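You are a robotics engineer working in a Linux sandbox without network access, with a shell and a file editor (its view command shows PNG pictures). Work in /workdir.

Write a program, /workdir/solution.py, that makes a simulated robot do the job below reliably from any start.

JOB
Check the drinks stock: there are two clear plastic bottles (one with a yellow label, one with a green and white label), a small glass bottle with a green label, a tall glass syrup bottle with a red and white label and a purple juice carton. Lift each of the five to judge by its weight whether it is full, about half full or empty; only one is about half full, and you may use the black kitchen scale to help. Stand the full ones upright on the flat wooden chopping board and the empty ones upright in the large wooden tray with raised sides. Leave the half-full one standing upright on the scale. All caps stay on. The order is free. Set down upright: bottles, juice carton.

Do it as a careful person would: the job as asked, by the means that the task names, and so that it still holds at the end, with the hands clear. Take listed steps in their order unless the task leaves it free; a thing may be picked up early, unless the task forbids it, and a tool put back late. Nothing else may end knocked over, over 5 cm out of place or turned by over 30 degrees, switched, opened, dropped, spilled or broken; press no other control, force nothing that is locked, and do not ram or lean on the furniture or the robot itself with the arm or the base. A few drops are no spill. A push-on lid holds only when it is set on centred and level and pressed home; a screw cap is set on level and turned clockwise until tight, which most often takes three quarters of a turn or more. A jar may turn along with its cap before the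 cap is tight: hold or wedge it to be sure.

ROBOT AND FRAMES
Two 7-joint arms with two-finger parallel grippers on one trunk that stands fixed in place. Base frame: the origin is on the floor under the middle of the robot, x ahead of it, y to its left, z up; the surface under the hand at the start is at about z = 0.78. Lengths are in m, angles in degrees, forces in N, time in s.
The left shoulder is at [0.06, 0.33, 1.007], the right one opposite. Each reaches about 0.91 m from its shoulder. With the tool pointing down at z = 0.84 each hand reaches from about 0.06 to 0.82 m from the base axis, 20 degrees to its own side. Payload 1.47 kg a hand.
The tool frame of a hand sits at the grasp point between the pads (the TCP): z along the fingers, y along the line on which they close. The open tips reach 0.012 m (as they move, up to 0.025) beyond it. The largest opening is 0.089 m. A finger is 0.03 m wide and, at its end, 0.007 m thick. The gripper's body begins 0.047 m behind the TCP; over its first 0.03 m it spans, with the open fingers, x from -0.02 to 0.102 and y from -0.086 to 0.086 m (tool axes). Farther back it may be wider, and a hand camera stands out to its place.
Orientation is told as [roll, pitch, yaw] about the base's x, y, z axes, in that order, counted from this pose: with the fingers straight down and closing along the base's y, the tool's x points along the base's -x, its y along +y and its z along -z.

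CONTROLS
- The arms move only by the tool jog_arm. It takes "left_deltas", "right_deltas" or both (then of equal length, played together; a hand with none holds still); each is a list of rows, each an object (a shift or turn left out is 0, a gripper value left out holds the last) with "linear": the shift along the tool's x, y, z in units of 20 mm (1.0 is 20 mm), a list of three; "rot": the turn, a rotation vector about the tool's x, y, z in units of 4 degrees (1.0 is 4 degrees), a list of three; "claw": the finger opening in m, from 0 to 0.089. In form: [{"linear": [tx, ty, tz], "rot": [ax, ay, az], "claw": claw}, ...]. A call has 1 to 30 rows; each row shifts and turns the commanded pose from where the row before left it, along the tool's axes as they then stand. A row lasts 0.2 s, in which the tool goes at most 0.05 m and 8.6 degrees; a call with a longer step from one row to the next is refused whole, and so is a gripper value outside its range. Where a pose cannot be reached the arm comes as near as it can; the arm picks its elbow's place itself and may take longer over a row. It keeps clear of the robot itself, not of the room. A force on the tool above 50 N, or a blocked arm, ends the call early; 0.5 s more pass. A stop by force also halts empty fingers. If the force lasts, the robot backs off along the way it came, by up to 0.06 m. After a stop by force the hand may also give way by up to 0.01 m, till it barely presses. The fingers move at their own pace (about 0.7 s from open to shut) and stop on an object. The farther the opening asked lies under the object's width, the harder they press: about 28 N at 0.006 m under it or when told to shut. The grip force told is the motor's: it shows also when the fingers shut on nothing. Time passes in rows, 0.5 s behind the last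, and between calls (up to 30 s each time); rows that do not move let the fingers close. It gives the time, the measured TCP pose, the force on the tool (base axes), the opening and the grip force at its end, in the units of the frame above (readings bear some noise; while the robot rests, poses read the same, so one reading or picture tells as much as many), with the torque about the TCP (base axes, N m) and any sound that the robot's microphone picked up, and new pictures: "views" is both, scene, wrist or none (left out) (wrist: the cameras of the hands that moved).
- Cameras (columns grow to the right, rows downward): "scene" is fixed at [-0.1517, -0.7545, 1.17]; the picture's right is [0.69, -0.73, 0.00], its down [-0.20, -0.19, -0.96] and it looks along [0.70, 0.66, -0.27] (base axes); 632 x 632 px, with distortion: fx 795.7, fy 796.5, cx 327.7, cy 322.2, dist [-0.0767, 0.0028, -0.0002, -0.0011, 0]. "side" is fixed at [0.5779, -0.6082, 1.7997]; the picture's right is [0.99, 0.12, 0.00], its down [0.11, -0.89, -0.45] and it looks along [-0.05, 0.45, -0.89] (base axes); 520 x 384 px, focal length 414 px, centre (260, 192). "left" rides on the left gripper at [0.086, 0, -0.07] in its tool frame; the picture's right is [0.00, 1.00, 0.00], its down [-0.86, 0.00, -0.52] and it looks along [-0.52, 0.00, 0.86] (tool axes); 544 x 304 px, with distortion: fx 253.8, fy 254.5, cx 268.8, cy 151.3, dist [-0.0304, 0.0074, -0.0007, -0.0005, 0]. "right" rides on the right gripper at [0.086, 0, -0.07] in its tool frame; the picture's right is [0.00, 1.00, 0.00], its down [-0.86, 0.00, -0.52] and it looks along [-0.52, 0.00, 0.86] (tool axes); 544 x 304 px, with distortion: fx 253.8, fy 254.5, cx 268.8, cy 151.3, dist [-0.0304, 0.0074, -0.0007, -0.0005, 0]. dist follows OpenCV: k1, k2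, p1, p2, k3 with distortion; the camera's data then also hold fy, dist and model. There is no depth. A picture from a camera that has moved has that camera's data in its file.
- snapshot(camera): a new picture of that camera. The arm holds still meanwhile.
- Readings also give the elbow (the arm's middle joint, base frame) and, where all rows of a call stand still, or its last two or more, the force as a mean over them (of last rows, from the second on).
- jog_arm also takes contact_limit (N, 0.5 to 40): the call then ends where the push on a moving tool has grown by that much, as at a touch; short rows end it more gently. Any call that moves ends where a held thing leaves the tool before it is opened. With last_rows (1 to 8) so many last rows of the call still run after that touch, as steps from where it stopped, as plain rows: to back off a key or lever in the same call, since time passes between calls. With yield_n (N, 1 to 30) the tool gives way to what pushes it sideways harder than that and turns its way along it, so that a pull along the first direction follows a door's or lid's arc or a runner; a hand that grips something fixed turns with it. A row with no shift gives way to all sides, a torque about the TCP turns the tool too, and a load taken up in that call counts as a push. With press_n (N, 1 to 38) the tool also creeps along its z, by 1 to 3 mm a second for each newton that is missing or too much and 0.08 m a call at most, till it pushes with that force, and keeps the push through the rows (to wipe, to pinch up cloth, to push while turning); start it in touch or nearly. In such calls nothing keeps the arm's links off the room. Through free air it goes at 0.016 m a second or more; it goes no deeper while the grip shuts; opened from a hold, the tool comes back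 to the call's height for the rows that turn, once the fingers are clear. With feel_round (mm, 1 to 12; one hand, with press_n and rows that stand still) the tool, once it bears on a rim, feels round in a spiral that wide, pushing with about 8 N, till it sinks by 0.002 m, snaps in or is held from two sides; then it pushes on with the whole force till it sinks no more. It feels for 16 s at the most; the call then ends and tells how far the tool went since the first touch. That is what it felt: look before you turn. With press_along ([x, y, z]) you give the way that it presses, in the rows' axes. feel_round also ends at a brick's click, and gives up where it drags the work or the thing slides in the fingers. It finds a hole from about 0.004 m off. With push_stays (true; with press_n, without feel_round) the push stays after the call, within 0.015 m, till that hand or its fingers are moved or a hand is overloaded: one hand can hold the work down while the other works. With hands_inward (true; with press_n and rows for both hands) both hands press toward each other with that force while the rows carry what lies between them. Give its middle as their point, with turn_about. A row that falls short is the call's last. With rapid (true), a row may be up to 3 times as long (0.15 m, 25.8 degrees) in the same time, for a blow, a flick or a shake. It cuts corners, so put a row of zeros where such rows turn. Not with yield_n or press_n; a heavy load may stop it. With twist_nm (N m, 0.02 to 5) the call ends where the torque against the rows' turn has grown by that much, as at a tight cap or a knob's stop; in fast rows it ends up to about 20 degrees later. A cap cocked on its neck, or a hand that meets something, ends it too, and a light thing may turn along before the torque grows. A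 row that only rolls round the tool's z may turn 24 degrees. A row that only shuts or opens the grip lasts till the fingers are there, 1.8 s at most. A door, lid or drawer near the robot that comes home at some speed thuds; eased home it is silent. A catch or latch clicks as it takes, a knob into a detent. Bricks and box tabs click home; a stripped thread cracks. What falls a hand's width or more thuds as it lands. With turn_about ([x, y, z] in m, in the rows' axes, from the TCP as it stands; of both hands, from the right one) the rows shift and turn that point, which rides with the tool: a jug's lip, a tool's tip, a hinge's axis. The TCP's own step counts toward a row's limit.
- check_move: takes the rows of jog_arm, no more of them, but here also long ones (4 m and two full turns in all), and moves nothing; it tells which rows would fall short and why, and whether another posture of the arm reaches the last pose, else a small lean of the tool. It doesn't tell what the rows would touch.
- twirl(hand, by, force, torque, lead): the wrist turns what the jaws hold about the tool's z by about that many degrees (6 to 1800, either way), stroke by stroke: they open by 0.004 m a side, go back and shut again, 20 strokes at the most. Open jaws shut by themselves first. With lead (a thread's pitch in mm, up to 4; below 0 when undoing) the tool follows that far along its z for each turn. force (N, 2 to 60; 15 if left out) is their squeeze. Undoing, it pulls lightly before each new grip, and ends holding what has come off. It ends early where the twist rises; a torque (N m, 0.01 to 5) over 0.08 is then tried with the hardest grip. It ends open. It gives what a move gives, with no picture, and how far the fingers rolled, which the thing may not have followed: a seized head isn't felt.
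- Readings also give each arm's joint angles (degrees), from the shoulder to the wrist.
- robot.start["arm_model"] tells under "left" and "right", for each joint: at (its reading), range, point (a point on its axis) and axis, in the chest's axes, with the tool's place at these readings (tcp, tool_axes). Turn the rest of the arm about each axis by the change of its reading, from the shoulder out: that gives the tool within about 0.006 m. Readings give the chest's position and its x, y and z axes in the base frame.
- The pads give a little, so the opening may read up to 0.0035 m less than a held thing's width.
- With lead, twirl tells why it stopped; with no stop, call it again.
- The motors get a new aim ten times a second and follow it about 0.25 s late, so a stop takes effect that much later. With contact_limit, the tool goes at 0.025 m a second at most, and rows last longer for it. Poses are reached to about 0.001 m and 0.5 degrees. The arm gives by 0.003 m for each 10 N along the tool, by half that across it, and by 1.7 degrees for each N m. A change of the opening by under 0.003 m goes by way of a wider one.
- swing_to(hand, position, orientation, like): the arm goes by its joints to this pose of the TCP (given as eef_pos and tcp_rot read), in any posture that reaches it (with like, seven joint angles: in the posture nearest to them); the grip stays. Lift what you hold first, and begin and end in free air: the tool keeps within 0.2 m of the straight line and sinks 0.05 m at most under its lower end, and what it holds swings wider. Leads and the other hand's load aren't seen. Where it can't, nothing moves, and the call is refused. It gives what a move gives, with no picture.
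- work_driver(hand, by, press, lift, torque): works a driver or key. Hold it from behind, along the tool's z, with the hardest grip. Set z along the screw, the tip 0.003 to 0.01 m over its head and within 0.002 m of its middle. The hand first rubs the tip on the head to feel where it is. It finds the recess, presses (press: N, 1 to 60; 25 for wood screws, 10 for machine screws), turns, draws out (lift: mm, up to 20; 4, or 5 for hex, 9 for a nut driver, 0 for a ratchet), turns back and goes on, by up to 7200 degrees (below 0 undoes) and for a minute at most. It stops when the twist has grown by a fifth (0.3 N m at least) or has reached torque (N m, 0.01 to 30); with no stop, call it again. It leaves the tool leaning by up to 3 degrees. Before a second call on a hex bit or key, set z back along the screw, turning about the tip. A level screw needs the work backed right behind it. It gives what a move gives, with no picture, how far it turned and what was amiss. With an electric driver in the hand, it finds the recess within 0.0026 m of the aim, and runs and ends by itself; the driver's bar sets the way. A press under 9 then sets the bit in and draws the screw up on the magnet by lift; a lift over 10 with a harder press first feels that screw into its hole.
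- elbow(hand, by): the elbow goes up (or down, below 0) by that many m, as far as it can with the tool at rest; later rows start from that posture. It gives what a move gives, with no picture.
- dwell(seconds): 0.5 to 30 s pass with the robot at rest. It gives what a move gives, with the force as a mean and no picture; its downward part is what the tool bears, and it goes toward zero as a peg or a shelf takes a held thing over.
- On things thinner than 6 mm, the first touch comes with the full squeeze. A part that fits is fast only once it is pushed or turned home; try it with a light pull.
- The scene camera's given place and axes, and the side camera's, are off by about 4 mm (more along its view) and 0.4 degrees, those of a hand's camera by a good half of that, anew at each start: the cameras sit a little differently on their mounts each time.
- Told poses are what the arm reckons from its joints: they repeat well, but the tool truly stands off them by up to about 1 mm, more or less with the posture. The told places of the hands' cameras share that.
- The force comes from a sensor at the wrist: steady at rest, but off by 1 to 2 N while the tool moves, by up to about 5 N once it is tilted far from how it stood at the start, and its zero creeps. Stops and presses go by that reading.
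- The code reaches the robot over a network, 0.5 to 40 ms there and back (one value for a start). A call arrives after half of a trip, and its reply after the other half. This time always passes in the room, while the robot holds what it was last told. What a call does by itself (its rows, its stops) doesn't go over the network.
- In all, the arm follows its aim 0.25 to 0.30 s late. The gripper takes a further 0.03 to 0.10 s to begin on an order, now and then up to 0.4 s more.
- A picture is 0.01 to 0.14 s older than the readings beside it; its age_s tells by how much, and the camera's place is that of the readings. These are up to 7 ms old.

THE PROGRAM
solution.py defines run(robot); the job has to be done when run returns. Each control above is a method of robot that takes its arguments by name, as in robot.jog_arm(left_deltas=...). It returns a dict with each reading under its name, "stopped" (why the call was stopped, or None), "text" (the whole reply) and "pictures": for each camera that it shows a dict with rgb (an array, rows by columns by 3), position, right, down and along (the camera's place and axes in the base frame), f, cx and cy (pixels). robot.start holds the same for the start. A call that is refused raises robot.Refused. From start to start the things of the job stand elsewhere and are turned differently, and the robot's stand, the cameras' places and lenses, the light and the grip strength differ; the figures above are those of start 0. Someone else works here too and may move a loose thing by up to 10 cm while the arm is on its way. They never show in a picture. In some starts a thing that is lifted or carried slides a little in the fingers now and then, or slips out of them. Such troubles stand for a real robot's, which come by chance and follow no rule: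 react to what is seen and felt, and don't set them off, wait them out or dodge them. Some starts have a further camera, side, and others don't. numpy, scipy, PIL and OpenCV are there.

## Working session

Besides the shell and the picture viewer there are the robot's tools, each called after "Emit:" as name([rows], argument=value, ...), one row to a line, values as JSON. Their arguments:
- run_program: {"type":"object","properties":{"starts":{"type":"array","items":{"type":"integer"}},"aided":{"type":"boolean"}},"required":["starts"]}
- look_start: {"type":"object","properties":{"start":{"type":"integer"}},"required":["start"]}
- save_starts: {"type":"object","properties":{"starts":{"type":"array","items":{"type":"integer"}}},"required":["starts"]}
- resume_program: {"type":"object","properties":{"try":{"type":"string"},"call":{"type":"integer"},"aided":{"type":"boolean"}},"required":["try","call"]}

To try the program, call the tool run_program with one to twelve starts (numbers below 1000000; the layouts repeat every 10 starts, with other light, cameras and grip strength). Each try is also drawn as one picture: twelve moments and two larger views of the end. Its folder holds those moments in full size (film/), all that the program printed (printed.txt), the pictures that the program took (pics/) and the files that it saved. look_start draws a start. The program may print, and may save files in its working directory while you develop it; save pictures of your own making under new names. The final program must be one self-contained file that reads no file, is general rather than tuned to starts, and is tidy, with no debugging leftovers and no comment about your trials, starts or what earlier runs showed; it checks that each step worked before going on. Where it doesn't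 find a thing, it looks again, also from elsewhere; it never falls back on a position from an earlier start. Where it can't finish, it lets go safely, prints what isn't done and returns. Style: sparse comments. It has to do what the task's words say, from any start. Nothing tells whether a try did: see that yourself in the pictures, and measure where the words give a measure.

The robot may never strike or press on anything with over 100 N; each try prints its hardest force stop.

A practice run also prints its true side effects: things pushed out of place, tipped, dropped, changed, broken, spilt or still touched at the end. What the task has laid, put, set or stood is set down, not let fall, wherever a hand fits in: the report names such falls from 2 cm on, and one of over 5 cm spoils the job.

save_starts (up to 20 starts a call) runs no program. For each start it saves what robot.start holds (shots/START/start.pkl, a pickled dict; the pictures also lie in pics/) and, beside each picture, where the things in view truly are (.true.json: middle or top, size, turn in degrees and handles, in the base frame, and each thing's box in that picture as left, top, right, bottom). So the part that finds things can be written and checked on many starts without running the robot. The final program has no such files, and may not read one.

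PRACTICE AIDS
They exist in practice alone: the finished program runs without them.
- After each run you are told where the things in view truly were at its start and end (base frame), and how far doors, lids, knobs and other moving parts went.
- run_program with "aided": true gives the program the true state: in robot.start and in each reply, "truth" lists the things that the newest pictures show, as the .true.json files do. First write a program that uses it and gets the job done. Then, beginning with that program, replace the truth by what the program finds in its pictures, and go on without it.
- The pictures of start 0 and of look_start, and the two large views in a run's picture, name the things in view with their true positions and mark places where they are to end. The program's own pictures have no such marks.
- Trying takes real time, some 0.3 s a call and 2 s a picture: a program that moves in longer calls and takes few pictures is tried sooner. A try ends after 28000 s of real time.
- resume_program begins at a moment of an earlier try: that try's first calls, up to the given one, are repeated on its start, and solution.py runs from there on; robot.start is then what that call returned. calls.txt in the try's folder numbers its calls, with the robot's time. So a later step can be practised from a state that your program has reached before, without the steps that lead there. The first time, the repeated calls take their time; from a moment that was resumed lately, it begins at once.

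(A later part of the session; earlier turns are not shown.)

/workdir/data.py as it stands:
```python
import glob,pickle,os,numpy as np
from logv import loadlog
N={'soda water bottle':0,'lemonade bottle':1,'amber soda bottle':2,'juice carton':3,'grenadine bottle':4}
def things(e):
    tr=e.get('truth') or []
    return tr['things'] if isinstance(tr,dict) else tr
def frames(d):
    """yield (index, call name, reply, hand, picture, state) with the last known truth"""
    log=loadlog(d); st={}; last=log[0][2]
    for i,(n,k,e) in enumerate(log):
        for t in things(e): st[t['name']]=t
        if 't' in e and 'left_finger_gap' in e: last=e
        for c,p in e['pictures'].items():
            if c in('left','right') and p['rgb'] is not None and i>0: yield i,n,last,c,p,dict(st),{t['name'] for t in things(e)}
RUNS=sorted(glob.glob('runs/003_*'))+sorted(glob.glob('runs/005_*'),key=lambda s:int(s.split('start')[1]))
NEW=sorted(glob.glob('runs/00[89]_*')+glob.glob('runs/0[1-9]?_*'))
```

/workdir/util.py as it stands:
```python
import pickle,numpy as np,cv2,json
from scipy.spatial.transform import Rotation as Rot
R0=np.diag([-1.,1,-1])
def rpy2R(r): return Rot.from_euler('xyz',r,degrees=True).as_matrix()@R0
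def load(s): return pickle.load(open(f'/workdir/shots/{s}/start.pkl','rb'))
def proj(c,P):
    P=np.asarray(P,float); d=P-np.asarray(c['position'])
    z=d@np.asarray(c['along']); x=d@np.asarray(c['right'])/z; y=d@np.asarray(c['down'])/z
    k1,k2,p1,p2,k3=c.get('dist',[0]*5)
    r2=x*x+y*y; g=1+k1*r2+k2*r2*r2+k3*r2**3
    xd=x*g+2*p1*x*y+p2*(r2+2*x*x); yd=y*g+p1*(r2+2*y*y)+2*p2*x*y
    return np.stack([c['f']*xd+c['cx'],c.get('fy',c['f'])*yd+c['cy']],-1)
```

```bash
cd /workdir && cat src/c_plan.py src/d_arm.py
```

```text
@dataclass
class Grasp:
    hand: str
    pose: np.ndarray
    hover: np.ndarray
    cost: float


class Planner:
    LIFTS = np.array([0.045, 0.085, 0.13, 0.19, 0.26, 0.34])
    SWINGS = np.arange(-75, 76, 15)
    XS, YS = np.arange(0.225, 0.98, 0.025), np.arange(-0.6, 0.61, 0.025)

    def __init__(self, drinks, places):
        self.drinks, self.places = drinks, places
        self.lanes, self.shunned = [], []

    def mark_lanes(self):
        """Note the table between the things of the job; elsewhere there may be clutter to stay above."""
        hub = self.places["half"].xy
        for thing in [*self.drinks, *self.places.values()]:
            if thing.xy is not None:
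                self.lanes.append((hub.copy(), thing.xy.copy()))

    def off_lanes(self, xy):
        off = np.full(len(xy), 1.0)
        for a, b in self.lanes:
            t = np.clip((xy - a) @ (b - a) / ((b - a) @ (b - a) + 1e-9), 0, 1)
            off = np.minimum(off, np.linalg.norm(xy - a - t[:, None] * (b - a), axis=-1) - 0.05)
        for place in self.places.values():
            off = np.minimum(off, (np.abs(place.local(xy)) - place.half).max(-1) + 0.04)
        return np.maximum(off, 0)

    def standing(self, but):
        return [p for d in self.drinks if d is not but and d.xy is not None for p in d.prisms()]

    def hand_room(self, hand, poses, drink, gap=OPEN):
        centres, radii = arm_balls(hand, poses, gap)
        return distance_to(self.standing(drink), centres, round_=radii)

    def load_room(self, poses, drink, bases=True):
        prisms = self.standing(drink)
        for place in self.places.values():
            prisms += place.prisms()[0 if bases else 1:]
        centres, radii = load_discs(drink, poses)
        return distance_to(prisms, centres, flat=radii)

    @staticmethod
    def tightness(room, least=0.008):
        return np.where(room < least, np.inf, (np.maximum(0.045 - room, 0) / 0.025) ** 3)

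    @staticmethod
    def strain(hand, poses):
        margin = reach_margin(hand, poses)
        swing = np.abs(wrap(poses[..., 3] - bearing(hand, poses[..., :2])))
        cost = (np.maximum(0.04 - margin, 0) / 0.04) ** 2 * 0.6 + (swing / 75) ** 2 * 0.6
        return np.where((margin < 0) | (swing > 83), np.inf, cost)

    def way_in(self, hand, pose, drink):
        """The best pose above everything from which the open hand comes straight to pose, and its cost."""
        best = None, np.inf
        for back, extra in ((0.03, 0), (0, 0.02), (0.08, 0.05), (0.15, 0.15)):
            hover = shifted(pose, CLEAR_Z - pose[2], back)
            line = sample([pose, hover], 0.02)
            cost = extra + self.strain(hand, line).max()
            if cost < best[1]:
                cost += self.tightness(self.hand_room(hand, line, drink).min())
                if cost < best[1]:
                    best = hover, float(cost)
        return best

    def spots(self, hand, drink, tilt, place, limit=6):
        """The best (cost, pose) for standing the drink on the place."""
        poses, costs = [], []
        for *uv, cost in place.spots:
            xy = place.world(uv)
            for swing in self.SWINGS:
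                poses.append([*xy, TABLE + place.floor + drink.hang, bearing(hand, xy) + swing, tilt])
                costs.append(cost)
        poses = np.array(poses)
        costs = costs + self.strain(hand, poses) + self.strain(hand, poses + [0, 0, 0.07, 0, 0])
        costs += self.tightness(self.hand_room(hand, poses, drink), 0.012)
        costs += self.tightness(self.load_room(poses, drink, bases=False), 0.015)
        costs += 0.8 * np.linalg.norm(place.xy - self.places["half"].xy)
        costs -= 0.8 * np.linalg.norm(poses[:, :2] - self.places["half"].xy, axis=-1) * (place.name == "board")
        return [(costs[i], poses[i]) for i in np.argsort(costs)[:limit] if np.isfinite(costs[i])]

    def grasps(self, drink, goals):
        """Ways to take the drink, cheapest first; those that also reach all the goals are preferred."""
        found = []
        for hand in SIDE:
            ahead = bearing(hand, drink.xy)
            yaws = ahead + self.SWINGS
            if drink.square:
                yaws = ahead + wrap(drink.yaw - ahead, 90) + np.array([-90, 0, 90])
            for tilt in drink.tilts:
                poses = np.array([[*drink.xy, drink.foot + drink.grip, yaw, tilt] for yaw in yaws])
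                raised = poses + [0, 0, self.LIFTS[0], 0, 0]
                costs = self.strain(hand, raised) + self.tightness(self.hand_room(hand, poses, drink))
                if not np.isfinite(costs.min()):
                    continue
                onward = [self.spots(hand, drink, tilt, goal, 1) for goal in goals]
                onward = np.mean([min(s[0][0], 6) if s else 12 for s in onward])
                for i in np.argsort(costs)[:2]:
                    hover, cost = self.way_in(hand, poses[i], drink)
                    cost += costs[i] / 2 + onward + abs(tilt - 40) / 100
                    cost += sum(1 + 3 * (t == tilt) for d, h, t in self.shunned if d is drink and h == hand)
                    if np.isfinite(cost):
                        found.append(Grasp(hand, poses[i], hover, cost))
        return sorted(found, key=lambda g: g.cost)

    def toll(self, hand, poses, drink):
        """Cost per metre of carrying the drink through these poses."""
        cost = 1 + self.strain(hand, poses)
        ok = np.isfinite(cost)
        if ok.any():
            poses = poses[ok]
            lift = poses[:, 2] - drink.hang - TABLE
            room = np.minimum(self.hand_room(hand, poses, drink, drink.width), self.load_room(poses, drink))
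            cost[ok] += np.where(room < 0.002, np.inf, 2 * (np.maximum(0.04 - room, 0) / 0.015) ** 4) + 12 * lift
            cost[ok] += 150 * self.off_lanes(poses[:, :2]) * np.where(lift < 0.16, 1, 0.2)
        return cost

    def line_toll(self, hand, a, b, drink):
        return self.toll(hand, sample([a, b]), drink).mean() * (span(b - a) + 1e-6)

    def carry_path(self, hand, drink, start, ends):
        """The cheapest path from start to one of the ends [(cost, pose)], as (index of the end, poses)."""
        x, y, lift, swing = np.meshgrid(self.XS, self.YS, self.LIFTS, self.SWINGS, indexing="ij")
        yaw = bearing(hand, np.stack([x, y], -1)) + swing
        nodes = np.stack([x, y, TABLE + drink.hang + lift, yaw, np.full(x.shape, start[4])], -1).reshape(-1, 5)
        tolls = np.full(len(nodes), np.inf)
        near = np.flatnonzero(self.off_lanes(nodes[:, :2]) < 0.15)
        for part in np.array_split(near, len(near) // 4000 + 1):
            tolls[part] = self.toll(hand, nodes[part], drink)
        index = np.arange(len(nodes)).reshape(x.shape)
        edges = []
        for step in ((1, 0, 0, 0), (0, 1, 0, 0), (1, 1, 0, 0), (1, -1, 0, 0), (0, 0, 1, 0), (0, 0, 0, 1)):
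            a = index[tuple(slice(max(-s, 0), n - max(s, 0)) for s, n in zip(step, x.shape))].ravel()
            b = index[tuple(slice(max(s, 0), n - max(-s, 0)) for s, n in zip(step, x.shape))].ravel()
            edges.append(np.c_[a, b, (tolls[a] + tolls[b]) / 2 * span(nodes[a] - nodes[b])])
        extra = np.array([start] + [pose for _, pose in ends])
        for k, pose in enumerate(extra):
            for i in np.argsort(np.where(np.isfinite(tolls), span(nodes - pose), np.inf))[:10]:
                edges.append([[len(nodes) + k, i, self.line_toll(hand, pose, nodes[i], drink)]])
        edges = np.vstack(edges)
        edges = edges[np.isfinite(edges[:, 2])]
        first, nodes = len(nodes), np.vstack([nodes, extra])
        graph = sparse.csr_matrix((edges[:, 2], edges[:, :2].T.astype(int)), shape=(len(nodes),) * 2)
        totals, before = dijkstra(graph, directed=False, indices=first, return_predecessors=True)
        totals = totals[first + 1:] + [3 * cost for cost, _ in ends]
        best = int(np.argmin(totals))
        if not np.isfinite(totals[best]):
            return None
        chain = [first + 1 + best]
        while chain[-1] != first:
            chain.append(before[chain[-1]])
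        return best, self.straighten(hand, drink, nodes[chain[::-1]])

    def straighten(self, hand, drink, path):
        steps = [min(self.line_toll(hand, a, b, drink), 5.0) for a, b in zip(path, path[1:])]
        so_far = np.r_[0, np.cumsum(steps)]
        keep = [0]
        while keep[-1] < len(path) - 1:
            i = keep[-1]
            shortcuts = (j for j in range(len(path) - 1, i + 1, -1)
                         if self.line_toll(hand, path[i], path[j], drink) <= so_far[j] - so_far[i] + 0.01)
            keep.append(next(shortcuts, i + 1))
        return path[keep]


class Setback(Exception):
    """A step did not work out."""


class Arms:
    def __init__(self, robot):
        self.robot, self.now = robot, robot.start
        self.casts = {hand: [] for hand in SIDE}

    def read(self, hand, name):
        return np.array(self.now[f"{hand}_{name}"])

    def gap(self, hand):
        return float(self.read(hand, "finger_gap"))

    def axes(self, hand):
        return Rotation.from_euler("xyz", self.read(hand, "tcp_rot"), degrees=True).as_matrix() @ TOOL_DOWN

    def pose(self, hand):
        axes = self.axes(hand)
        yaw = np.arctan2(axes[0, 1], -axes[1, 1])
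        return np.r_[self.read(hand, "eef_pos"), np.degrees([yaw, np.arctan2(axes[2, 0], -axes[2, 2])])]

    def view(self, hand, overview=False):
        picture = self.now["pictures"].get(hand) or self.robot.snapshot(camera=hand)["pictures"][hand]
        if overview:
            self.casts[hand].append(colour_cast(picture))
        other = OTHER[hand]
        centres, radii = arm_balls(other, self.pose(other)[None], self.gap(other))
        return View(picture, np.median(self.casts[hand], axis=0), self.read(hand, "eef_pos"), self.axes(hand),
                    self.gap(hand), zip(centres[0], radii))

    def jog(self, rows, **options):
        self.now = self.robot.jog_arm(**{f"{hand}_deltas": r for hand, r in rows.items()}, **options)
        return self.now["stopped"]

    def rows(self, hand, poses):
        place, axes, rows = self.read(hand, "eef_pos"), self.axes(hand), []
        for pose, goal in zip(poses, tool_axes(poses)):
            spin = Rotation.from_matrix(axes.T @ goal).as_rotvec(degrees=True)
            rows.append({"linear": (axes.T @ (pose[:3] - place) / 0.02).tolist(), "rot": (spin / 4).tolist()})
            place, axes = pose[:3], goal
        return rows

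    def timed(self, hand, path, step, count=None):
        """Poses along the path, one for each row, easing in and out."""
        dense = sample([self.pose(hand), *path], 0.002)
        count = count or int(span(np.diff(dense, axis=0)).sum() / step) + 3
        speeds = np.minimum(np.minimum(np.arange(1, count + 1), np.arange(count, 0, -1)), 3)
        at = np.cumsum(speeds) / speeds.sum() * (len(dense) - 1)
        return np.stack([np.interp(at, np.arange(len(dense)), column) for column in dense.T], -1)

    def reaches(self, hand, path):
        rows = self.rows(hand, self.timed(hand, path, 0.03, 30))
        return "every row is in reach" in self.robot.check_move(**{f"{hand}_deltas": rows})["text"]

    def arrived(self, hand, pose):
        twist = Rotation.from_matrix(self.axes(hand).T @ tool_axes(pose)).magnitude()
        return np.linalg.norm(self.pose(hand)[:3] - pose[:3]) < 0.01 and twist < np.radians(3)

    def move(self, paths, step=0.03, **options):
        count = max(len(self.timed(hand, path, step)) for hand, path in paths.items())
        plans = {hand: self.timed(hand, path, step, count) for hand, path in paths.items()}
        for part in np.array_split(np.arange(count), (count + 29) // 30):
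            stopped = self.jog({hand: self.rows(hand, plan[part]) for hand, plan in plans.items()}, **options)
            if stopped:
                raise Setback(stopped)

    def go(self, hand, path, step=0.03, **options):
        self.move({hand: path}, step, **options)
        if not self.arrived(hand, path[-1]):
            raise Setback(f"the {hand} arm fell short")

    def rise(self, hand, z):
        pose = self.pose(hand)
        if pose[2] < z - 0.01:
            count = int((z - pose[2]) / 0.02) + 1
            self.jog({hand: [{"linear": (self.axes(hand)[2] * (z - pose[2]) / count / 0.02).tolist()}] * count})

    def lower(self, hand, pose):
        """Go slowly down to the pose; gives whether something was touched on the way."""
        start = self.pose(hand)
        count = int(np.clip((start[2] - pose[2]) / 0.003, 1, 30))
        return bool(self.jog({hand: self.rows(hand, np.linspace(start, pose, count + 1)[1:])}, contact_limit=3))

    def claw(self, hand, gap):
        self.jog({hand: [{"claw": gap}, {}]})

    def load(self, hand, seconds=1.5):
        self.now = self.robot.dwell(seconds=seconds)
        return -float(self.read(hand, "mean force")[2])

    def wound_up(self, hand):
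        return np.abs(self.read(hand, "joint angles")[::2]).max() > 100

    def swing(self, hand, pose):
        angles = Rotation.from_matrix(tool_axes(pose) @ TOOL_DOWN).as_euler("xyz", degrees=True)
        self.now = self.robot.swing_to(hand=hand, position=pose[:3].tolist(), orientation=angles.tolist(),
                                       like=[0, -30, 0, 110, 0, 60, 0])
```

```bash
cd /workdir && cat src/e_job.py src/z_dev.py
```

```text
LOOKOUTS = np.array([[0.4, 0.24, 1.3, -10, 28], [0.56, 0.2, 1.31, -15, 36], [0.72, 0.17, 1.26, -15, 45],
                     [0.58, 0.42, 1.28, -10, 35], [0.34, 0.4, 1.3, -30, 38], [0.3, 0.16, 1.28, 0, 35]])
PARKED = np.array([0.36, 0.56, 1.3, -25, 38])
FILLS = {"empty": 0.0, "half": 0.5, "full": 1.0}


def sided(hand, pose):
    return pose * [1, SIDE[hand], 1, SIDE[hand], 1]


def misfits(drink):
    """How badly the weight agrees with each fill, in squared standard errors."""
    spread = 0.02 ** 2 / len(drink.weights) + (0.08 * drink.content) ** 2
    return {fill: (np.mean(drink.weights) - drink.tare - share * drink.content) ** 2 / spread
            for fill, share in FILLS.items()}


def verdicts(drinks):
    """The fill of each drink weighed so far, with one at most, and in the end exactly one, half full."""
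    weighed = {drink: misfits(drink) for drink in drinks if drink.weights}
    fills = {drink: min(("empty", "full"), key=m.get) for drink, m in weighed.items()}
    odds = {drink: m["half"] - m[fills[drink]] for drink, m in weighed.items()}
    if odds and (len(weighed) == len(drinks) or min(odds.values()) < 0):
        fills[min(odds, key=odds.get)] = "half"
    return fills


def unclear(drink):
    best, second, _ = sorted(misfits(drink).values())
    return second - best < 4 and len(drink.weights) < 3


class Job:
    def __init__(self, robot):
        self.arms = Arms(robot)
        self.drinks, self.places = make_drinks(), make_places()
        self.plan = Planner(self.drinks, self.places)
        self.held = {}

    def others(self, drink):
        return [d for d in self.drinks if d is not drink]

    def settled(self, drink):
        fill = verdicts(self.drinks).get(drink)
        return bool(fill) and drink.xy is not None and self.places[fill].holds(drink)

    def goals(self, drink):
        """The places that the drink may have to go to."""
        fills = verdicts(self.drinks)
        if drink in fills:
            return [self.places[fills[drink]]]
        if "half" in fills.values():
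            return [self.places["full"], self.places["empty"]]
        return [self.places["half"]] if len(fills) == len(self.drinks) - 1 else list(self.places.values())

    def track_places(self, views):
        changed, taken = False, []
        for fill in ("empty", "full", "half"):
            place = self.places[fill]
            changed |= track_place(place, views, self.drinks, taken)
            taken += [place] * (place.xy is not None)
        return changed

    def turn_cameras_up(self):
        arms = self.arms
        for hand in SIDE:
            arms.rise(hand, 1.24)
        shifts = {hand: arms.axes(hand).T @ (sided(hand, LOOKOUTS[0])[:3] - arms.pose(hand)[:3]) for hand in SIDE}
        arms.jog({hand: [{"linear": (shift / 10 / 0.02).tolist()}] * 10 for hand, shift in shifts.items()})
        for hand in SIDE:
            arms.swing(hand, sided(hand, LOOKOUTS[0]))

    def unwind(self, hand):
        if self.arms.wound_up(hand):
            self.arms.rise(hand, 1.24)
            self.arms.swing(hand, sided(hand, LOOKOUTS[0]))

    def survey(self):
        """Look with both hands from three spots, and from further ones while something is missing."""
        views = []
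        for hand in SIDE:
            self.unwind(hand)
        for count, pose in enumerate(LOOKOUTS, 1):
            self.arms.move({hand: [sided(hand, pose)] for hand in SIDE})
            views += [self.arms.view(hand, overview=True) for hand in SIDE]
            if count >= 3:
                self.track_places(views)
                find_drinks(self.drinks, views, self.places.values())
                if not self.missing():
                    break
        if all(place.xy is not None for place in self.places.values()):
            self.plan.mark_lanes()

    def missing(self):
        return [thing.name for thing in (*self.drinks, *self.places.values()) if thing.xy is None]

    def confirm(self, hand, target, wary):
        """Look again, refine where the target stands, and balk if something is not where it was."""
        view = self.arms.view(hand)
        for drink in self.drinks if wary else [target]:
            if drink.xy is None:
                continue
            found = view.fit(drink, self.others(drink))
            shift = np.linalg.norm(found.xy - drink.xy) if found.match > 0.55 else 0
            if found.seen > 0.9 and (found.match < 0.1 or shift > (0.012 if drink is target else 0.02)):
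                raise Setback(f"the {drink.name} is not where it was")
            if drink is target and found.seen > 0.6 and found.match > 0.55:
                drink.xy, drink.yaw = found.xy, found.yaw

    def choose(self):
        """The next drink and how to take it; tall ones come late, as the others are harder to pass with them."""
        options = [(grasp.cost + 3 * drink.tries + 6 * (drink.height > 0.26), drink, grasp)
                   for drink in self.drinks if drink.xy is not None and drink.tries < 6 and not self.settled(drink)
                   for grasp in self.plan.grasps(drink, self.goals(drink))[:1]]
        return min(options, key=lambda option: option[0])[1:] if options else None

    def approach(self, drink, grasp):
        arms, hand, pose = self.arms, grasp.hand, grasp.pose.copy()
        self.unwind(OTHER[hand])
        if not arms.arrived(OTHER[hand], sided(OTHER[hand], PARKED)):
            arms.move({OTHER[hand]: [sided(OTHER[hand], PARKED)]})
        self.unwind(hand)
        arms.go(hand, [grasp.hover])
        offset = grasp.hover - pose
        near = offset * min(1, (drink.height - drink.grip + 0.045) / offset[2])
        for above, step in ((near, 0.02), (0 * near, 0.012)):
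            self.confirm(hand, drink, wary=drink.tries < 3)
            pose[:2] = drink.xy
            if drink.square:
                pose[3] += wrap(drink.yaw - pose[3], 90)
            arms.go(hand, [pose + above], step)
        found = arms.view(hand).fit(drink, self.others(drink))
        if found.match < 0.4 or np.linalg.norm(found.xy - pose[:2]) > 0.009:
            raise Setback(f"the {drink.name} is not between the fingers")
        return pose

    def check_hold(self, hand):
        drink = self.held[hand]
        if abs(self.arms.gap(hand) - drink.width) > 0.011:
            del self.held[hand]
            raise Setback(f"the {drink.name} is not in the hand")

    def crown_level(self, hand, view):
        """How high the held drink appears, relative to the hand."""
        drink, pose = self.held[hand], self.arms.pose(hand)
        drink.xy, drink.yaw, drink.foot = pose[:2], pose[3], pose[2] - drink.hang
        found = view.fit(drink, held=True)
        return found.foot - pose[2] if found.match > 0.6 else np.nan

    def note_slide(self, hand, view, reference):
        self.check_hold(hand)
        slide = reference - self.crown_level(hand, view)
        if np.isfinite(slide):
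            self.held[hand].slide = float(np.clip(slide, 0, 0.025))

    def carry(self, hand, spots):
        """Bring the held drink over one of the spots [(cost, pose)]; gives that pose, or None if there is no way."""
        arms, drink = self.arms, self.held[hand]
        route = spots and self.plan.carry_path(hand, drink, arms.pose(hand), [(c, shifted(p, 0.04)) for c, p in spots])
        if not route or not arms.reaches(hand, route[1]):
            return None
        arms.go(hand, route[1], 0.022)
        return spots[route[0]][1]

    def touch_down(self, hand, pose):
        """Lower the held drink till it stands; gives how far above the pose that was."""
        for _ in range(4):
            before = self.arms.pose(hand)[2]
            touched = self.arms.lower(hand, shifted(pose, -0.025))
            self.check_hold(hand)
            early = self.arms.pose(hand)[2] - pose[2]
            if touched and (early < 0.003 or before - pose[2] - early < 0.002):
                break
        return early

    def release(self, hand):
        """Loosen, sink to where the fingers first held, so that no cap rests on them, open and rise."""
        arms, drink = self.arms, self.held.pop(hand)
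        pose = arms.pose(hand)
        drink.xy, drink.yaw, drink.slide = pose[:2], pose[3], 0.0
        drink.foot = float(support(self.places.values(), drink.xy))
        arms.claw(hand, drink.width + 0.005)
        slide = pose[2] - drink.foot - drink.grip
        if 0.002 < slide < 0.03:
            pose = shifted(pose, -slide)
            arms.lower(hand, pose)
        arms.claw(hand, OPEN)
        if arms.gap(hand) < OPEN - 0.005:
            arms.claw(hand, OPEN)
        hover, _ = self.plan.way_in(hand, pose, drink)
        arms.go(hand, [shifted(pose, CLEAR_Z - pose[2], 0.03) if hover is None else hover], 0.02)

    def sort(self, drink, grasp):
        arms, hand = self.arms, grasp.hand
        origin = self.approach(drink, grasp)
        zero = arms.load(hand)
        arms.claw(hand, 0.0)
        self.held[hand], self.origin = drink, origin
        self.check_hold(hand)
        reference = self.crown_level(hand, arms.view(hand))
        arms.go(hand, [shifted(origin, 0.035)], 0.01)
        weight = (arms.load(hand) - zero) / 9.81
        self.note_slide(hand, arms.view(hand), reference)
        drink.weights.append(weight)
        place = self.goals(drink)[0]
        print(f"{drink.name}: {1000 * weight:.0f} g, {verdicts(self.drinks)[drink]}")
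        if not unclear(drink) and (drink.slide < 0.009 or drink.tries > 2 or drink.grip < drink.height - 0.04):
            for _ in range(3):
                end = self.carry(hand, self.plan.spots(hand, drink, origin[4], place, 12))
                if end is None:
                    self.plan.shunned.append((drink, hand, origin[4]))
                    break
                end[2] -= drink.slide
                views = [arms.view(hand), arms.view(OTHER[hand])]
                self.note_slide(hand, views[0], reference)
                if not self.track_places(views):
                    if self.touch_down(hand, shifted(end, drink.slide)) > 0.012:
                        raise Setback(f"something is in the way on the {place.name}")
                    self.release(hand)
                    self.confirm(hand, drink, wary=False)
                    return
        self.put_back(hand)

    def put_back(self, hand):
        arms, drink = self.arms, self.held[hand]
        end = shifted(self.origin, drink.slide)
        if np.linalg.norm(arms.pose(hand)[:2] - end[:2]) > 0.01:
            arms.rise(hand, arms.pose(hand)[2] + 0.02)
            if self.carry(hand, [(0, end)]) is None:
                end = arms.pose(hand)
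                end[2] = TABLE + drink.hang
        self.touch_down(hand, end)
        self.release(hand)

    def free_hands(self):
        """Stand whatever is still held, then open the hands and lift them clear."""
        for hand in SIDE:
            for _ in range(3):
                try:
                    if hand in self.held:
                        self.check_hold(hand)
                        self.put_back(hand)
                except (Setback, self.arms.robot.Refused) as error:
                    print(f"Setback: {error}")
            if hand in self.held:
                self.arms.lower(hand, shifted(self.arms.pose(hand), -0.3))
                del self.held[hand]
            if self.arms.gap(hand) < OPEN - 0.005:
                self.arms.claw(hand, OPEN)
            self.arms.rise(hand, CLEAR_Z + 0.04)
        for drink in self.drinks:
            drink.slide = 0.0

    def work(self):
        self.turn_cameras_up()
        fresh, stale = False, True
        for _ in range(40):
            try:
                if stale:
                    self.survey()
                    fresh, stale = True, False
                choice = self.choose() if all(p.xy is not None for p in self.places.values()) else None
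                if choice is None and fresh:
                    break
                fresh, stale = False, choice is None
                if choice:
                    choice[0].tries += 1
                    self.sort(*choice)
            except (Setback, self.arms.robot.Refused) as error:
                print(f"Setback: {error}")
                self.free_hands()
                stale = True
        self.arms.move({hand: [sided(hand, PARKED)] for hand in SIDE})

    def report(self):
        undone = [drink.name for drink in self.drinks if not self.settled(drink)]
        if self.missing():
            print("Not found standing:", ", ".join(self.missing()))
        print("Not done: " + ", ".join(undone) if undone else "All five drinks stand where they belong.")


def run(robot):
    job = Job(robot)
    try:
        job.work()
    except (Setback, robot.Refused) as error:
        print(f"Giving up: {error}")
        job.free_hands()
    job.report()

import pickle as _pickle, builtins as _b
_run=run; _notes=[]
class _Rec:
    def __init__(s,r):
        s.r=r; s.start={k:v for k,v in r.start.items() if k!='truth'}; s.Refused=r.Refused; s.log=[]; s.add('start',{},r.start)
    def add(s,n,k,res):
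        e={a:b for a,b in res.items() if a!='pictures'}
        e['pictures']={c:{**{a:b for a,b in p.items() if a!='rgb'},'sum':int(p['rgb'].astype(np.int64).sum())} for c,p in (res.get('pictures') or {}).items()}
        s.log.append((n,k,e))
    def __getattr__(s,n):
        def f(**k):
            res=getattr(s.r,n)(**k); s.add(n,k,res); return {a:b for a,b in res.items() if a!='truth'}
        return f
def _trace(r,cls,name,fmt):
    old=getattr(cls,name)
    def f(self,*a,**k):
        res=old(self,*a,**k); _notes.append((len(r.log)-1,name,fmt(self,a,res))); return res
    setattr(cls,name,f)
def run(robot):
    global print
    r=_Rec(robot); np.set_printoptions(precision=3,suppress=True,linewidth=200)
    def print(*a):
        _notes.append((len(r.log)-1,'print',' '.join(map(str,a))))
        if not a[0].endswith(('empty','full','half')): _b.print(len(r.log)-1,*a)
    _trace(r,Job,'survey',lambda s,a,res:[(t.name,None if t.xy is None else t.xy.copy(),t.yaw) for t in (*s.drinks,*s.places.values())])
    _trace(r,Job,'choose',lambda s,a,res:res and (res[0].name,res[1].hand,res[1].pose.copy(),round(res[1].cost,2)))
    _trace(r,Job,'note_slide',lambda s,a,res:(s.held[a[0]].name,s.held[a[0]].slide))
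    _trace(r,Job,'touch_down',lambda s,a,res:res)
    _trace(r,Job,'track_places',lambda s,a,res:res)
    _trace(r,Planner,'carry_path',lambda s,a,res:res and (res[1].copy(),float(s.hand_room(a[0],sample(res[1]),a[1],a[1].width).min()),float(s.load_room(sample(res[1]),a[1]).min())))
    _trace(r,Arms,'reaches',lambda s,a,res:res)
    _trace(r,Arms,'swing',lambda s,a,res:a[0])
    try: _run(r)
    finally: _pickle.dump(r.log,open('log.pkl','wb')); _pickle.dump(_notes,open('notes.pkl','wb'))
```

Emit:
run_program(starts=[20,23,24,25,26,27], aided=true)

```text
start 20: the program ran to its end; ended at 213 s after 139 calls; force stops 0; side effects: none; picture: runs/010_start20/film.png
truly, at the start (base frame, m): soda water bottle middle [0.401, -0.114, 0.886], turned 114.0 degrees; tray top [0.545, -0.33, 0.789], turned 0.0 degrees; lemonade bottle middle [0.55, -0.11, 0.896], turned -90.0 degrees; amber soda bottle middle [0.61, 0.0, 0.862], turned -90.0 degrees; board top [0.404, 0.301, 0.796], turned 3.0 degrees; juice carton middle [0.648, -0.095, 0.896], turned 41.0 degrees; grenadine bottle middle [0.821, -0.098, 0.929], turned 98.0 degrees; kitchen scale pan top [0.438, 0.03, 0.798], turned -90.0 degrees; lid middle [0.401, -0.114, 0.99], turned 114.0 degrees; lid middle [0.55, -0.11, 1.008], turned -90.0 degrees; lid middle [0.648, -0.095, 1.011], turned 41.0 degrees; wooden tray middle [0.545, -0.33, 0.811], turned 0.0 degrees; kitchen scale middle [0.42, 0.03, 0.789], turned -90.0 degrees; kitchen scale tare button middle [0.334, -0.025, 0.799], slid to -0.0 (shut 0.0, open 0.002); wooden board middle [0.404, 0.301, 0.788], turned 3.0 degrees
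truly, at the end (base frame, m): soda water bottle middle [0.475, -0.286, 0.895], turned 110.0 degrees; tray top [0.545, -0.33, 0.789], turned 0.0 degrees; lemonade bottle middle [0.62, -0.288, 0.905], turned -110.0 degrees; amber soda bottle middle [0.342, 0.273, 0.878], turned -56.0 degrees; board top [0.404, 0.301, 0.796], turned 3.0 degrees; juice carton middle [0.474, 0.306, 0.912], turned 57.0 degrees; grenadine bottle middle [0.439, 0.034, 0.947], turned 124.0 degrees; kitchen scale pan top [0.438, 0.03, 0.798], turned -90.0 degrees; lid middle [0.474, 0.306, 1.027], turned 57.0 degrees; lid middle [0.475, -0.286, 0.999], turned 110.0 degrees
truly, parts that move: kitchen scale tare button slides from 0 (shut) to 2 (open) mm: -0 at the start, -0 to -0 on the way, -0 at the end; right table drawer slides from 0 (shut) to 320 (open) mm: 0 at the start, 0 to 0 on the way, 0 at the end
139 All five drinks stand where they belong.

start 23: the program ran to its end; ended at 207 s after 134 calls; force stops 0; side effects: none; picture: runs/010_start23/film.png
truly, at the start (base frame, m): soda water bottle middle [0.47, -0.119, 0.886], turned -92.0 degrees; tray top [0.576, -0.365, 0.789], turned 7.0 degrees; lemonade bottle middle [0.6, -0.11, 0.896], turned -90.0 degrees; amber soda bottle middle [0.687, -0.009, 0.862], turned 98.0 degrees; board top [0.459, 0.297, 0.796], turned 103.0 degrees; juice carton middle [0.692, -0.115, 0.896], turned -14.0 degrees; grenadine bottle middle [0.842, -0.046, 0.929], turned 69.0 degrees; kitchen scale pan top [0.488, 0.03, 0.798], turned -90.0 degrees; lid middle [0.47, -0.119, 0.99], turned -92.0 degrees; lid middle [0.6, -0.11, 1.008], turned -90.0 degrees; lid middle [0.692, -0.115, 1.011], turned -14.0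 degrees; kitchen scale tare button middle [0.384, -0.025, 0.799], slid to -0.0 (shut 0.0, open 0.002); kitchen scale middle [0.47, 0.03, 0.789], turned -90.0 degrees; wooden board middle [0.459, 0.297, 0.788], turned 103.0 degrees
truly, at the end (base frame, m): soda water bottle middle [0.504, -0.339, 0.895], turned -120.0 degrees; tray top [0.576, -0.365, 0.789], turned 7.0 degrees; lemonade bottle middle [0.658, -0.402, 0.905], turned -89.0 degrees; amber soda bottle middle [0.396, 0.367, 0.878], turned 101.0 degrees; board top [0.459, 0.297, 0.796], turned 103.0 degrees; juice carton middle [0.475, 0.237, 0.912], turned 53.0 degrees; grenadine bottle middle [0.479, 0.028, 0.947], turned 85.0 degrees; kitchen scale pan top [0.488, 0.03, 0.798], turned -90.0 degrees; lid middle [0.504, -0.339, 0.999], turned -120.0 degrees; lid middle [0.658, -0.402, 1.017], turned -89.0 degrees; lid middle [0.475, 0.237, 1.027], turned 53.0 degrees
truly, parts that move: kitchen scale tare button slides from 0 (shut) to 2 (open) mm: -0 at the start, -0 to -0 on the way, -0 at the end; right table drawer slides from 0 (shut) to 320 (open) mm: 0 at the start, 0 to 0 on the way, 0 at the end; left table drawer slides from 0 (shut) to 320 (open) mm: 0 at the start, 0 to 0 on the way, 0 at the end
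123 Setback: the syrup bottle is not where it was
134 All five drinks stand where they belong.

start 24: the program ran to its end; ended at 203 s after 131 calls; force stops 0; side effects: none; picture: runs/010_start24/film.png
truly, at the start (base frame, m): soda water bottle middle [0.443, -0.175, 0.886], turned -9.0 degrees; tray top [0.553, -0.387, 0.789], turned 0.0 degrees; lemonade bottle middle [0.54, -0.161, 0.896], turned 68.0 degrees; amber soda bottle middle [0.738, -0.05, 0.862], turned 113.0 degrees; board top [0.456, 0.255, 0.796], turned -80.0 degrees; juice carton middle [0.756, -0.16, 0.896], turned -33.0 degrees; grenadine bottle middle [0.863, -0.116, 0.929], turned 169.0 degrees; kitchen scale pan top [0.488, -0.02, 0.798], turned -90.0 degrees; lid middle [0.443, -0.175, 0.99], turned -9.0 degrees; lid middle [0.54, -0.161, 1.008], turned 68.0 degrees; kitchen scale middle [0.47, -0.02, 0.789], turned -90.0 degrees; lid middle [0.756, -0.16, 1.011], turned -33.0 degrees; kitchen scale tare button middle [0.384, -0.075, 0.799], slid to -0.0 (shut 0.0, open 0.002); wooden tray middle [0.553, -0.387, 0.811], turned 0.0 degrees; wooden board middle [0.456, 0.255, 0.788], turned -80.0 degrees
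truly, at the end (base frame, m): soda water bottle middle [0.479, -0.35, 0.895], turned -34.0 degrees; tray top [0.553, -0.387, 0.789], turned 0.0 degrees; lemonade bottle middle [0.632, -0.431, 0.905], turned 38.0 degrees; amber soda bottle middle [0.465, 0.189, 0.878], turned 142.0 degrees; board top [0.456, 0.255, 0.796], turned -80.0 degrees; juice carton middle [0.447, 0.321, 0.912], turned -31.0 degrees; grenadine bottle middle [0.49, -0.012, 0.947], turned -169.0 degrees; kitchen scale pan top [0.488, -0.02, 0.798], turned -90.0 degrees; lid middle [0.447, 0.321, 1.027], turned -31.0 degrees; lid middle [0.479, -0.35, 0.999], turned -34.0 degrees; lid middle [0.632, -0.431, 1.017], turned 38.0 degrees
truly, parts that move: kitchen scale tare button slides from 0 (shut) to 2 (open) mm: -0 at the start, -0 to -0 on the way, -0 at the end; right table drawer slides from 0 (shut) to 320 (open) mm: 0 at the start, 0 to 0 on the way, 0 at the end
131 All five drinks stand where they belong.

start 25: the program ran to its end; ended at 219 s after 134 calls; force stops 0; side effects: none; picture: runs/010_start25/film.png
truly, at the start (base frame, m): soda water bottle middle [0.392, -0.112, 0.886], turned -43.0 degrees; tray top [0.545, -0.33, 0.789], turned 0.0 degrees; lemonade bottle middle [0.505, -0.115, 0.896], turned 73.0 degrees; amber soda bottle middle [0.678, -0.008, 0.862], turned -61.0 degrees; board top [0.428, 0.343, 0.796], turned 77.0 degrees; juice carton middle [0.701, -0.108, 0.896], turned -2.0 degrees; grenadine bottle middle [0.774, -0.006, 0.929], turned 72.0 degrees; kitchen scale pan top [0.438, 0.03, 0.798], turned -90.0 degrees; lid middle [0.392, -0.112, 0.99], turned -43.0 degrees; lid middle [0.505, -0.115, 1.008], turned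 73.0 degrees; kitchen scale tare button middle [0.334, -0.025, 0.799], slid to -0.0 (shut 0.0, open 0.002); lid middle [0.701, -0.108, 1.011], turned -2.0 degrees; kitchen scale middle [0.42, 0.03, 0.789], turned -90.0 degrees; lid middle [0.774, -0.006, 1.071], turned 72.0 degrees; wooden tray middle [0.545, -0.33, 0.811], turned 0.0 degrees
truly, at the end (base frame, m): soda water bottle middle [0.62, -0.37, 0.895], turned -65.0 degrees; tray top [0.545, -0.33, 0.789], turned 0.0 degrees; lemonade bottle middle [0.467, -0.29, 0.905], turned 61.0 degrees; amber soda bottle middle [0.469, 0.407, 0.878], turned -81.0 degrees; board top [0.428, 0.343, 0.796], turned 77.0 degrees; juice carton middle [0.416, 0.278, 0.912], turned 59.0 degrees; grenadine bottle middle [0.435, 0.035, 0.947], turned 60.0 degrees; kitchen scale pan top [0.438, 0.03, 0.798], turned -90.0 degrees; lid middle [0.416, 0.278, 1.027], turned 59.0 degrees; lid middle [0.467, -0.29, 1.017], turned 61.0 degrees; lid middle [0.62, -0.37, 0.999], turned -65.0 degrees
truly, parts that move: kitchen scale tare button slides from 0 (shut) to 2 (open) mm: -0 at the start, -0 to -0 on the way, -0 at the end
134 All five drinks stand where they belong.

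start 26: the program ran to its end; ended at 228 s after 141 calls; force stops 0; side effects: none; picture: runs/010_start26/film.png
truly, at the start (base frame, m): soda water bottle middle [0.424, -0.068, 0.886], turned -126.0 degrees; tray top [0.545, -0.28, 0.789], turned 0.0 degrees; lemonade bottle middle [0.595, -0.048, 0.896], turned -45.0 degrees; amber soda bottle middle [0.701, 0.043, 0.862], turned -122.0 degrees; board top [0.42, 0.33, 0.796], turned -90.0 degrees; juice carton middle [0.69, -0.05, 0.896], turned -90.0 degrees; grenadine bottle middle [0.804, -0.052, 0.929], turned -31.0 degrees; kitchen scale pan top [0.438, 0.08, 0.798], turned -90.0 degrees; lid middle [0.424, -0.068, 0.99], turned -126.0 degrees; lid middle [0.595, -0.048, 1.008], turned -45.0 degrees; kitchen scale middle [0.42, 0.08, 0.789], turned -90.0 degrees; kitchen scale tare button middle [0.334, 0.025, 0.799], slid to -0.0 (shut 0.0, open 0.002); lid middle [0.69, -0.05, 1.011], turned -90.0 degrees; wooden tray middle [0.545, -0.28, 0.811], turned 0.0 degrees; wooden board middle [0.42, 0.33, 0.788], turned -90.0 degrees
truly, at the end (base frame, m): soda water bottle middle [0.469, -0.236, 0.895], turned -132.0 degrees; tray top [0.545, -0.28, 0.789], turned 0.0 degrees; lemonade bottle middle [0.621, -0.236, 0.905], turned -33.0 degrees; amber soda bottle middle [0.398, 0.405, 0.878], turned -117.0 degrees; board top [0.42, 0.33, 0.796], turned -90.0 degrees; juice carton middle [0.427, 0.268, 0.912], turned -31.0 degrees; grenadine bottle middle [0.442, 0.088, 0.947], turned -3.0 degrees; kitchen scale pan top [0.438, 0.08, 0.798], turned -90.0 degrees; lid middle [0.427, 0.268, 1.027], turned -31.0 degrees
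truly, parts that move: kitchen scale tare button slides from 0 (shut) to 2 (open) mm: -0 at the start, -0 to -0 on the way, -0 at the end; right table drawer slides from 0 (shut) to 320 (open) mm: 0 at the start, 0 to 0 on the way, 0 at the end; left table drawer slides from 0 (shut) to 320 (open) mm: 0 at the start, 0 to 0 on the way, 0 at the end
141 All five drinks stand where they belong.

start 27: the program ran to its end; ended at 227 s after 142 calls; force stops 0; side effects: none; picture: runs/010_start27/film.png
truly, at the start (base frame, m): soda water bottle middle [0.347, -0.131, 0.886], turned 0.0 degrees; tray top [0.545, -0.33, 0.789], turned 0.0 degrees; lemonade bottle middle [0.534, -0.117, 0.896], turned 178.0 degrees; amber soda bottle middle [0.588, -0.012, 0.862], turned 30.0 degrees; board top [0.406, 0.32, 0.796], turned -80.0 degrees; juice carton middle [0.679, -0.025, 0.896], turned -173.0 degrees; grenadine bottle middle [0.811, -0.095, 0.929], turned 124.0 degrees; kitchen scale pan top [0.438, 0.03, 0.798], turned -90.0 degrees; lid middle [0.347, -0.131, 0.99], turned 0.0 degrees; lid middle [0.534, -0.117, 1.008], turned 178.0 degrees; kitchen scale tare button middle [0.334, -0.025, 0.799], slid to -0.0 (shut 0.0, open 0.002); lid middle [0.679, -0.025, 1.011], turned -173.0 degrees; kitchen scale middle [0.42, 0.03, 0.789], turned -90.0 degrees; wooden tray middle [0.545, -0.33, 0.811], turned 0.0 degrees; wooden board middle [0.406, 0.32, 0.788], turned -80.0 degrees
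truly, at the end (base frame, m): soda water bottle middle [0.629, -0.285, 0.895], turned 10.0 degrees; tray top [0.545, -0.33, 0.789], turned 0.0 degrees; lemonade bottle middle [0.478, -0.285, 0.905], turned 160.0 degrees; amber soda bottle middle [0.347, 0.388, 0.878], turned 23.0 degrees; board top [0.406, 0.32, 0.796], turned -80.0 degrees; juice carton middle [0.421, 0.253, 0.912], turned -122.0 degrees; grenadine bottle middle [0.434, 0.028, 0.947], turned 150.0 degrees; kitchen scale pan top [0.438, 0.03, 0.798], turned -90.0 degrees; lid middle [0.478, -0.285, 1.017], turned 160.0 degrees; lid middle [0.421, 0.253, 1.027], turned -122.0 degrees
truly, parts that move: kitchen scale tare button slides from 0 (shut) to 2 (open) mm: -0 at the start, -0 to -0 on the way, -0 at the end
142 All five drinks stand where they belong.
```

```bash
cd /workdir && python rep.py runs/010_start2{0,3,4,5,6,7}
```

```text
== runs/010_start20 140 calls 212.8 s
 14 survey [5, 5, 5, 7, 4, 7, 5, 7]
 14 PET green l t40 c0.1 sl0 W55g,empty path(up85 h97 l25) sl0 td1
 36 PET yellow r t40 c0.1 sl0 W29g,empty path(up85 h44 l21) sl0 td1
 59 juice carton r t40 c0.25 sl0 W317g,full path(up86 h71 l24) sl6 td-1
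 81 small glass r t40 c0.31 sl0 W356g,full path(up85 h50 l32) sl4 td-4
 102 syrup r t56 c0.16 sl0 W1095g,half path(up59 h91 l32) sl0 td2
 138 survey [4, 5, 2, 2, 10, 7, 5, 7]
== runs/010_start23 135 calls 206.8 s
 14 survey [134, 128, 2, 3, 3, 3, 5, 6]
 14 PET yellow r t40 c0.12 sl0 W29g,empty path(up86 h96 l26) sl0 td-0
 36 PET green r t40 c0.29 sl0 W27g,empty path(up85 h35 l23) sl0 td-0
 57 juice carton r t40 c0.33 sl1 W319g,full path(up86 h76 l30) sl3 td-1
 79 small glass r t40 c0.41 sl0 W333g,full path(up85 h17 l23) sl4 td-1
 101 syrup r t56 c0.16 sl10 W1101g,half path(up72 h116 l26) sl12 td1 [123 Setback: the syrup is not where it was]
 133 survey [1, 2, 7, 3, 2, 3, 5, 6]
== runs/010_start24 132 calls 202.8 s
 14 survey [99, 95, 1, 1, 1, 0, 5, 3]
 14 PET yellow r t40 c0.09 sl0 W42g,empty path(up86 h65 l27) sl1 td-0
 36 PET green r t40 c0.09 sl0 W42g,empty path(up85 h49 l24) sl0 td-0
 57 juice carton r t40 c0.63 sl0 W328g,full path(up85 h58 l25) sl3 td-3
 79 small glass r t40 c0.3 sl1 W362g,full path(up86 h50 l40) sl4 td-4
 100 syrup r t56 c0.16 sl0 W1098g,half path(up58 h95 l32) sl1 td0
 130 survey [2, 1, 2, 2, 5, 0, 5, 3]
== runs/010_start25 135 calls 219.2 s
 14 survey [3, 0, 1, 2, 1, 2, 5, 0]
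 14 PET yellow l t40 c0.09 sl0 W44g,empty path(up85 h79 l25) sl0 td0
 36 PET green r t40 c0.16 sl1 W48g,empty path(up87 h59 l26) sl0 td-0
 59 juice carton r t40 c0.32 sl2 W327g,full path(up87 h57 l24) sl2 td-1
 80 small glass l t56 c0.66 sl1 W355g,full path(up191 h31 l24) sl4 td-5
 103 syrup l t56 c0.16 sl0 W1104g,half path(up58 h83 l31) sl0 td0
 133 survey [3, 2, 3, 2, 3, 2, 5, 0]
== runs/010_start26 142 calls 228.1 s
 14 survey [3, 3, 4, 2, 5, 7, 5, 5]
 14 PET green l t40 c0.11 sl0 W50g,empty path(up85 h116 l24) sl0 td0
 36 PET yellow r t40 c0.27 sl0 W17g,empty path(up86 h46 l28) sl0 td-1
 58 juice carton r t40 c0.35 sl7 W324g,full path(up92 h67 l25) sl13 td10
 81 small glass l t30 c0.51 sl1 W350g,full path(up86 h22 l24) sl13 td1
 105 syrup r t56 c0.16 swingr sl0 W1105g,half path(up59 h86 l32) sl1 td0
 140 survey [1, 2, 5, 4, 3, 7, 5, 5]
== runs/010_start27 143 calls 226.9 s
 14 survey [6, 4, 2, 3, 1, 4, 0, 11]
 14 PET yellow r t40 c0.11 sl0 W37g,empty path(up86 h98 l22) sl1 td0
 36 juice carton r t40 c0.13 sl0 W321g,full path(up85 h68 l20) sl8 td-0
 59 small glass r t40 c0.38 sl0 W363g,full path(up86 h18 l20) sl1 td-1
 80 PET green l t48 c0.4 sl0 W20g,empty path(up85 h66 l7) sl2 td-3
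 103 syrup r t56 c0.16 sl12 W1088g,half path(up71 h78 l28) sl11 td-0
 141 survey [2, 3, 2, 3, 2, 4, 0, 11]
```

```bash
cd /workdir && cat rep.py && cat ev.py && cat vis.py && cat data.py && ls runs/010_start23 runs/010_start23/pics | head -80
```

```text
import sys,pickle,numpy as np
from data import things,N
np.set_printoptions(precision=3,suppress=True,linewidth=220)
short=lambda n:n.replace('plastic bottle with the ','PET ').replace(' label','').replace(' bottle','')
NAME=['soda water bottle','lemonade bottle','amber soda bottle','juice carton','grenadine bottle']
def report(d,v):
    log=pickle.load(open(d+'/log.pkl','rb')); notes=pickle.load(open(d+'/notes.pkl','rb'))
    print('==',d,len(log),'calls',max(e.get('t',0) for n,k,e in log),'s')
    st={}; sts=[]
    for i,(n,k,e) in enumerate(log):
        for t in things(e):
            if t['name'] in NAME and t['tilt']>4 and st.get(t['name'],{}).get('tilt',0)!=t['tilt']: notes.append((i,'TILT',(t['name'],t['tilt'],t['centre'])))
            st[t['name']]=t
        sts.append(dict(st))
        if e.get('stopped') and 'changed by as much' not in e['stopped']: notes.append((i,'STOP',e['stopped'][:150]))
        for key in e:
            if 'sound' in key or 'hear' in key: notes.append((i,'SOUND',e[key]))
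    line=''
    for i,n,x in sorted(notes,key=lambda a:a[0]):
        if n=='survey':
            er=[None if xy is None or nm not in sts[i] else int(1000*np.linalg.norm(xy-sts[i][nm]['centre'][:2])) for nm,(_,xy,_) in zip(NAME,x)]
            er+=[None if xy is None or nm not in sts[i] else int(1000*np.linalg.norm(xy-sts[i][nm]['top'][:2]+[o,0])) for nm,o,(_,xy,_) in zip(['board','kitchen scale pan','tray'],[0,.018,0],x[5:])]
            line+=f'\n {i} survey {er}'
        elif n=='choose' and x: line+=f'\n {i} {short(x[0])} {x[1][0]} t{x[2][4]:.0f} c{x[3]}'
        elif n=='print':
            if x.endswith(('empty','full','half')): line+=' W'+x.split(':')[1].replace(' ','')
            elif not x.startswith('All'): line+=f' [{i} {short(x)[:110]}]'
        elif n=='note_slide': line+=f' sl{x[1]*1000:.0f}'
        elif n=='touch_down': line+=f' td{x*1000:.0f}'
        elif n=='carry_path': line+=' NOPATH' if x is None else f' path(up{(x[0][:,2].max()-x[0][0,2])*1000+35:.0f} h{x[1]*1000:.0f} l{x[2]*1000:.0f})'+(str(x[0].tolist()) if v>1 else '')
        elif n=='reaches' and not x: line+=' UNREACH'
        elif n=='track_places' and x and i>14: line+=' PLACEMOVED'
        elif n=='swing' and i>8: line+=' swing'+x[0]
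        elif n in('TILT','STOP','SOUND'): line+=f' <{i} {n} {x}>'
    print(line[1:])
if __name__=='__main__':
    for d in sys.argv[1:]: report(d,0)
from vis import *
import sys
for d in (sys.argv[1:] or RUNS+NEW):
    F=list(vframes(d,4 if d in RUNS else 6)); st=F[-1][5]; V=[f[3] for f in F]
    D=make_drinks(); P=make_places(); out=[]; taken=[]
    for k,nm in(('empty','tray'),('full','board'),('half','kitchen scale pan')):
        pl=P[k]; xy,yaw,sc=place_scores(pl,V,D,taken); j=sc.argmax(); pl.xy=xy[j]; pl.yaw=yaw[j]; taken.append(pl)
        t=st[nm]; e=(pl.world([0.018,0]) if k=='half' else pl.xy)-t['top'][:2]
        far=np.linalg.norm(xy-xy[j],axis=1)>(0.15 if k!='half' else 0.03)
        out.append('%s %2.0f %2.0f y%2.0f %.2f/%.2f'%(pl.name[0],*(e*1000),wrap(pl.yaw-t['yaw'],90),sc[j],sc[far].max()))
    if d not in RUNS:
      for nm,k in N.items():
        dr=D[k]; xy,yaw,sc=drink_scores(dr,V,P.values()); c=np.array(st[nm]['centre'][:2])
        near=np.linalg.norm(xy-c,axis=1)<0.05; j=np.where(near,sc,-9).argmax()
        out.append('%s %.0f %.1f'%(dr.colour[0].upper(),np.linalg.norm(xy[j]-c)*1000,sc[j])+('/%.1f'%sc[~near].max() if k>1 else ''))
    print(d[-3:],'|'.join(out))
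exec(open('/workdir/src/a_model.py').read()+open('/workdir/src/b_see.py').read())
from data import *
from util import rpy2R
from tile import tile
np.set_printoptions(precision=3,suppress=True,linewidth=200)
def vframes(d,n=None):
    casts={'left':[],'right':[]}
    for j,(i,nm,e,c,p,st,seen) in enumerate(frames(d)):
        if n and j>=n: return
        if j<(4 if d in RUNS else 6): casts[c].append(colour_cast(p))
        yield i,e,c,View(p,np.median(casts[c],0),np.array(e[c+'_eef_pos']),rpy2R(e[c+'_tcp_rot']),e[c+'_finger_gap']),p,st,seen
import glob,pickle,os,numpy as np
from logv import loadlog
N={'soda water bottle':0,'lemonade bottle':1,'amber soda bottle':2,'juice carton':3,'grenadine bottle':4}
def things(e):
    tr=e.get('truth') or []
    return tr['things'] if isinstance(tr,dict) else tr
def frames(d):
    """yield (index, call name, reply, hand, picture, state) with the last known truth"""
    log=loadlog(d); st={}; last=log[0][2]
    for i,(n,k,e) in enumerate(log):
        for t in things(e): st[t['name']]=t
        if 't' in e and 'left_finger_gap' in e: last=e
        for c,p in e['pictures'].items():
            if c in('left','right') and p['rgb'] is not None and i>0: yield i,n,last,c,p,dict(st),{t['name'] for t in things(e)}
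RUNS=sorted(glob.glob('runs/003_*'))+sorted(glob.glob('runs/005_*'),key=lambda s:int(s.split('start')[1]))
NEW=sorted(glob.glob('runs/00[89]_*')+glob.glob('runs/0[1-9]?_*'))
runs/010_start23:
calls.txt
film
film.png
log.pkl
notes.pkl
pics
printed.txt
solution.py

runs/010_start23/pics:
000_left.json
000_left.png
000_right.json
000_right.png
000_scene.json
000_scene.png
000_side.json
000_side.png
009_left.json
009_left.png
010_right.json
010_right.png
012_left.json
012_left.png
013_right.json
013_right.png
016_left.json
016_left.png
017_right.json
017_right.png
021_right.json
021_right.png
024_right.json
024_right.png
026_right.json
026_right.png
030_right.json
030_right.png
033_right.json
033_right.png
037_right.json
037_right.png
038_left.json
038_left.png
044_right.json
044_right.png
047_right.json
047_right.png
049_right.json
049_right.png
051_right.json
051_right.png
055_right.json
055_right.png
059_right.json
059_right.png
063_right.json
063_right.png
064_left.json
064_left.png
070_right.json
070_right.png
073_right.json
073_right.png
075_right.json
075_right.png
077_right.json
077_right.png
081_right.json
081_right.png
085_right.json
085_right.png
089_right.json
089_right.png
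090_left.json
090_left.png
097_right.json
097_right.png
100_right.json
```

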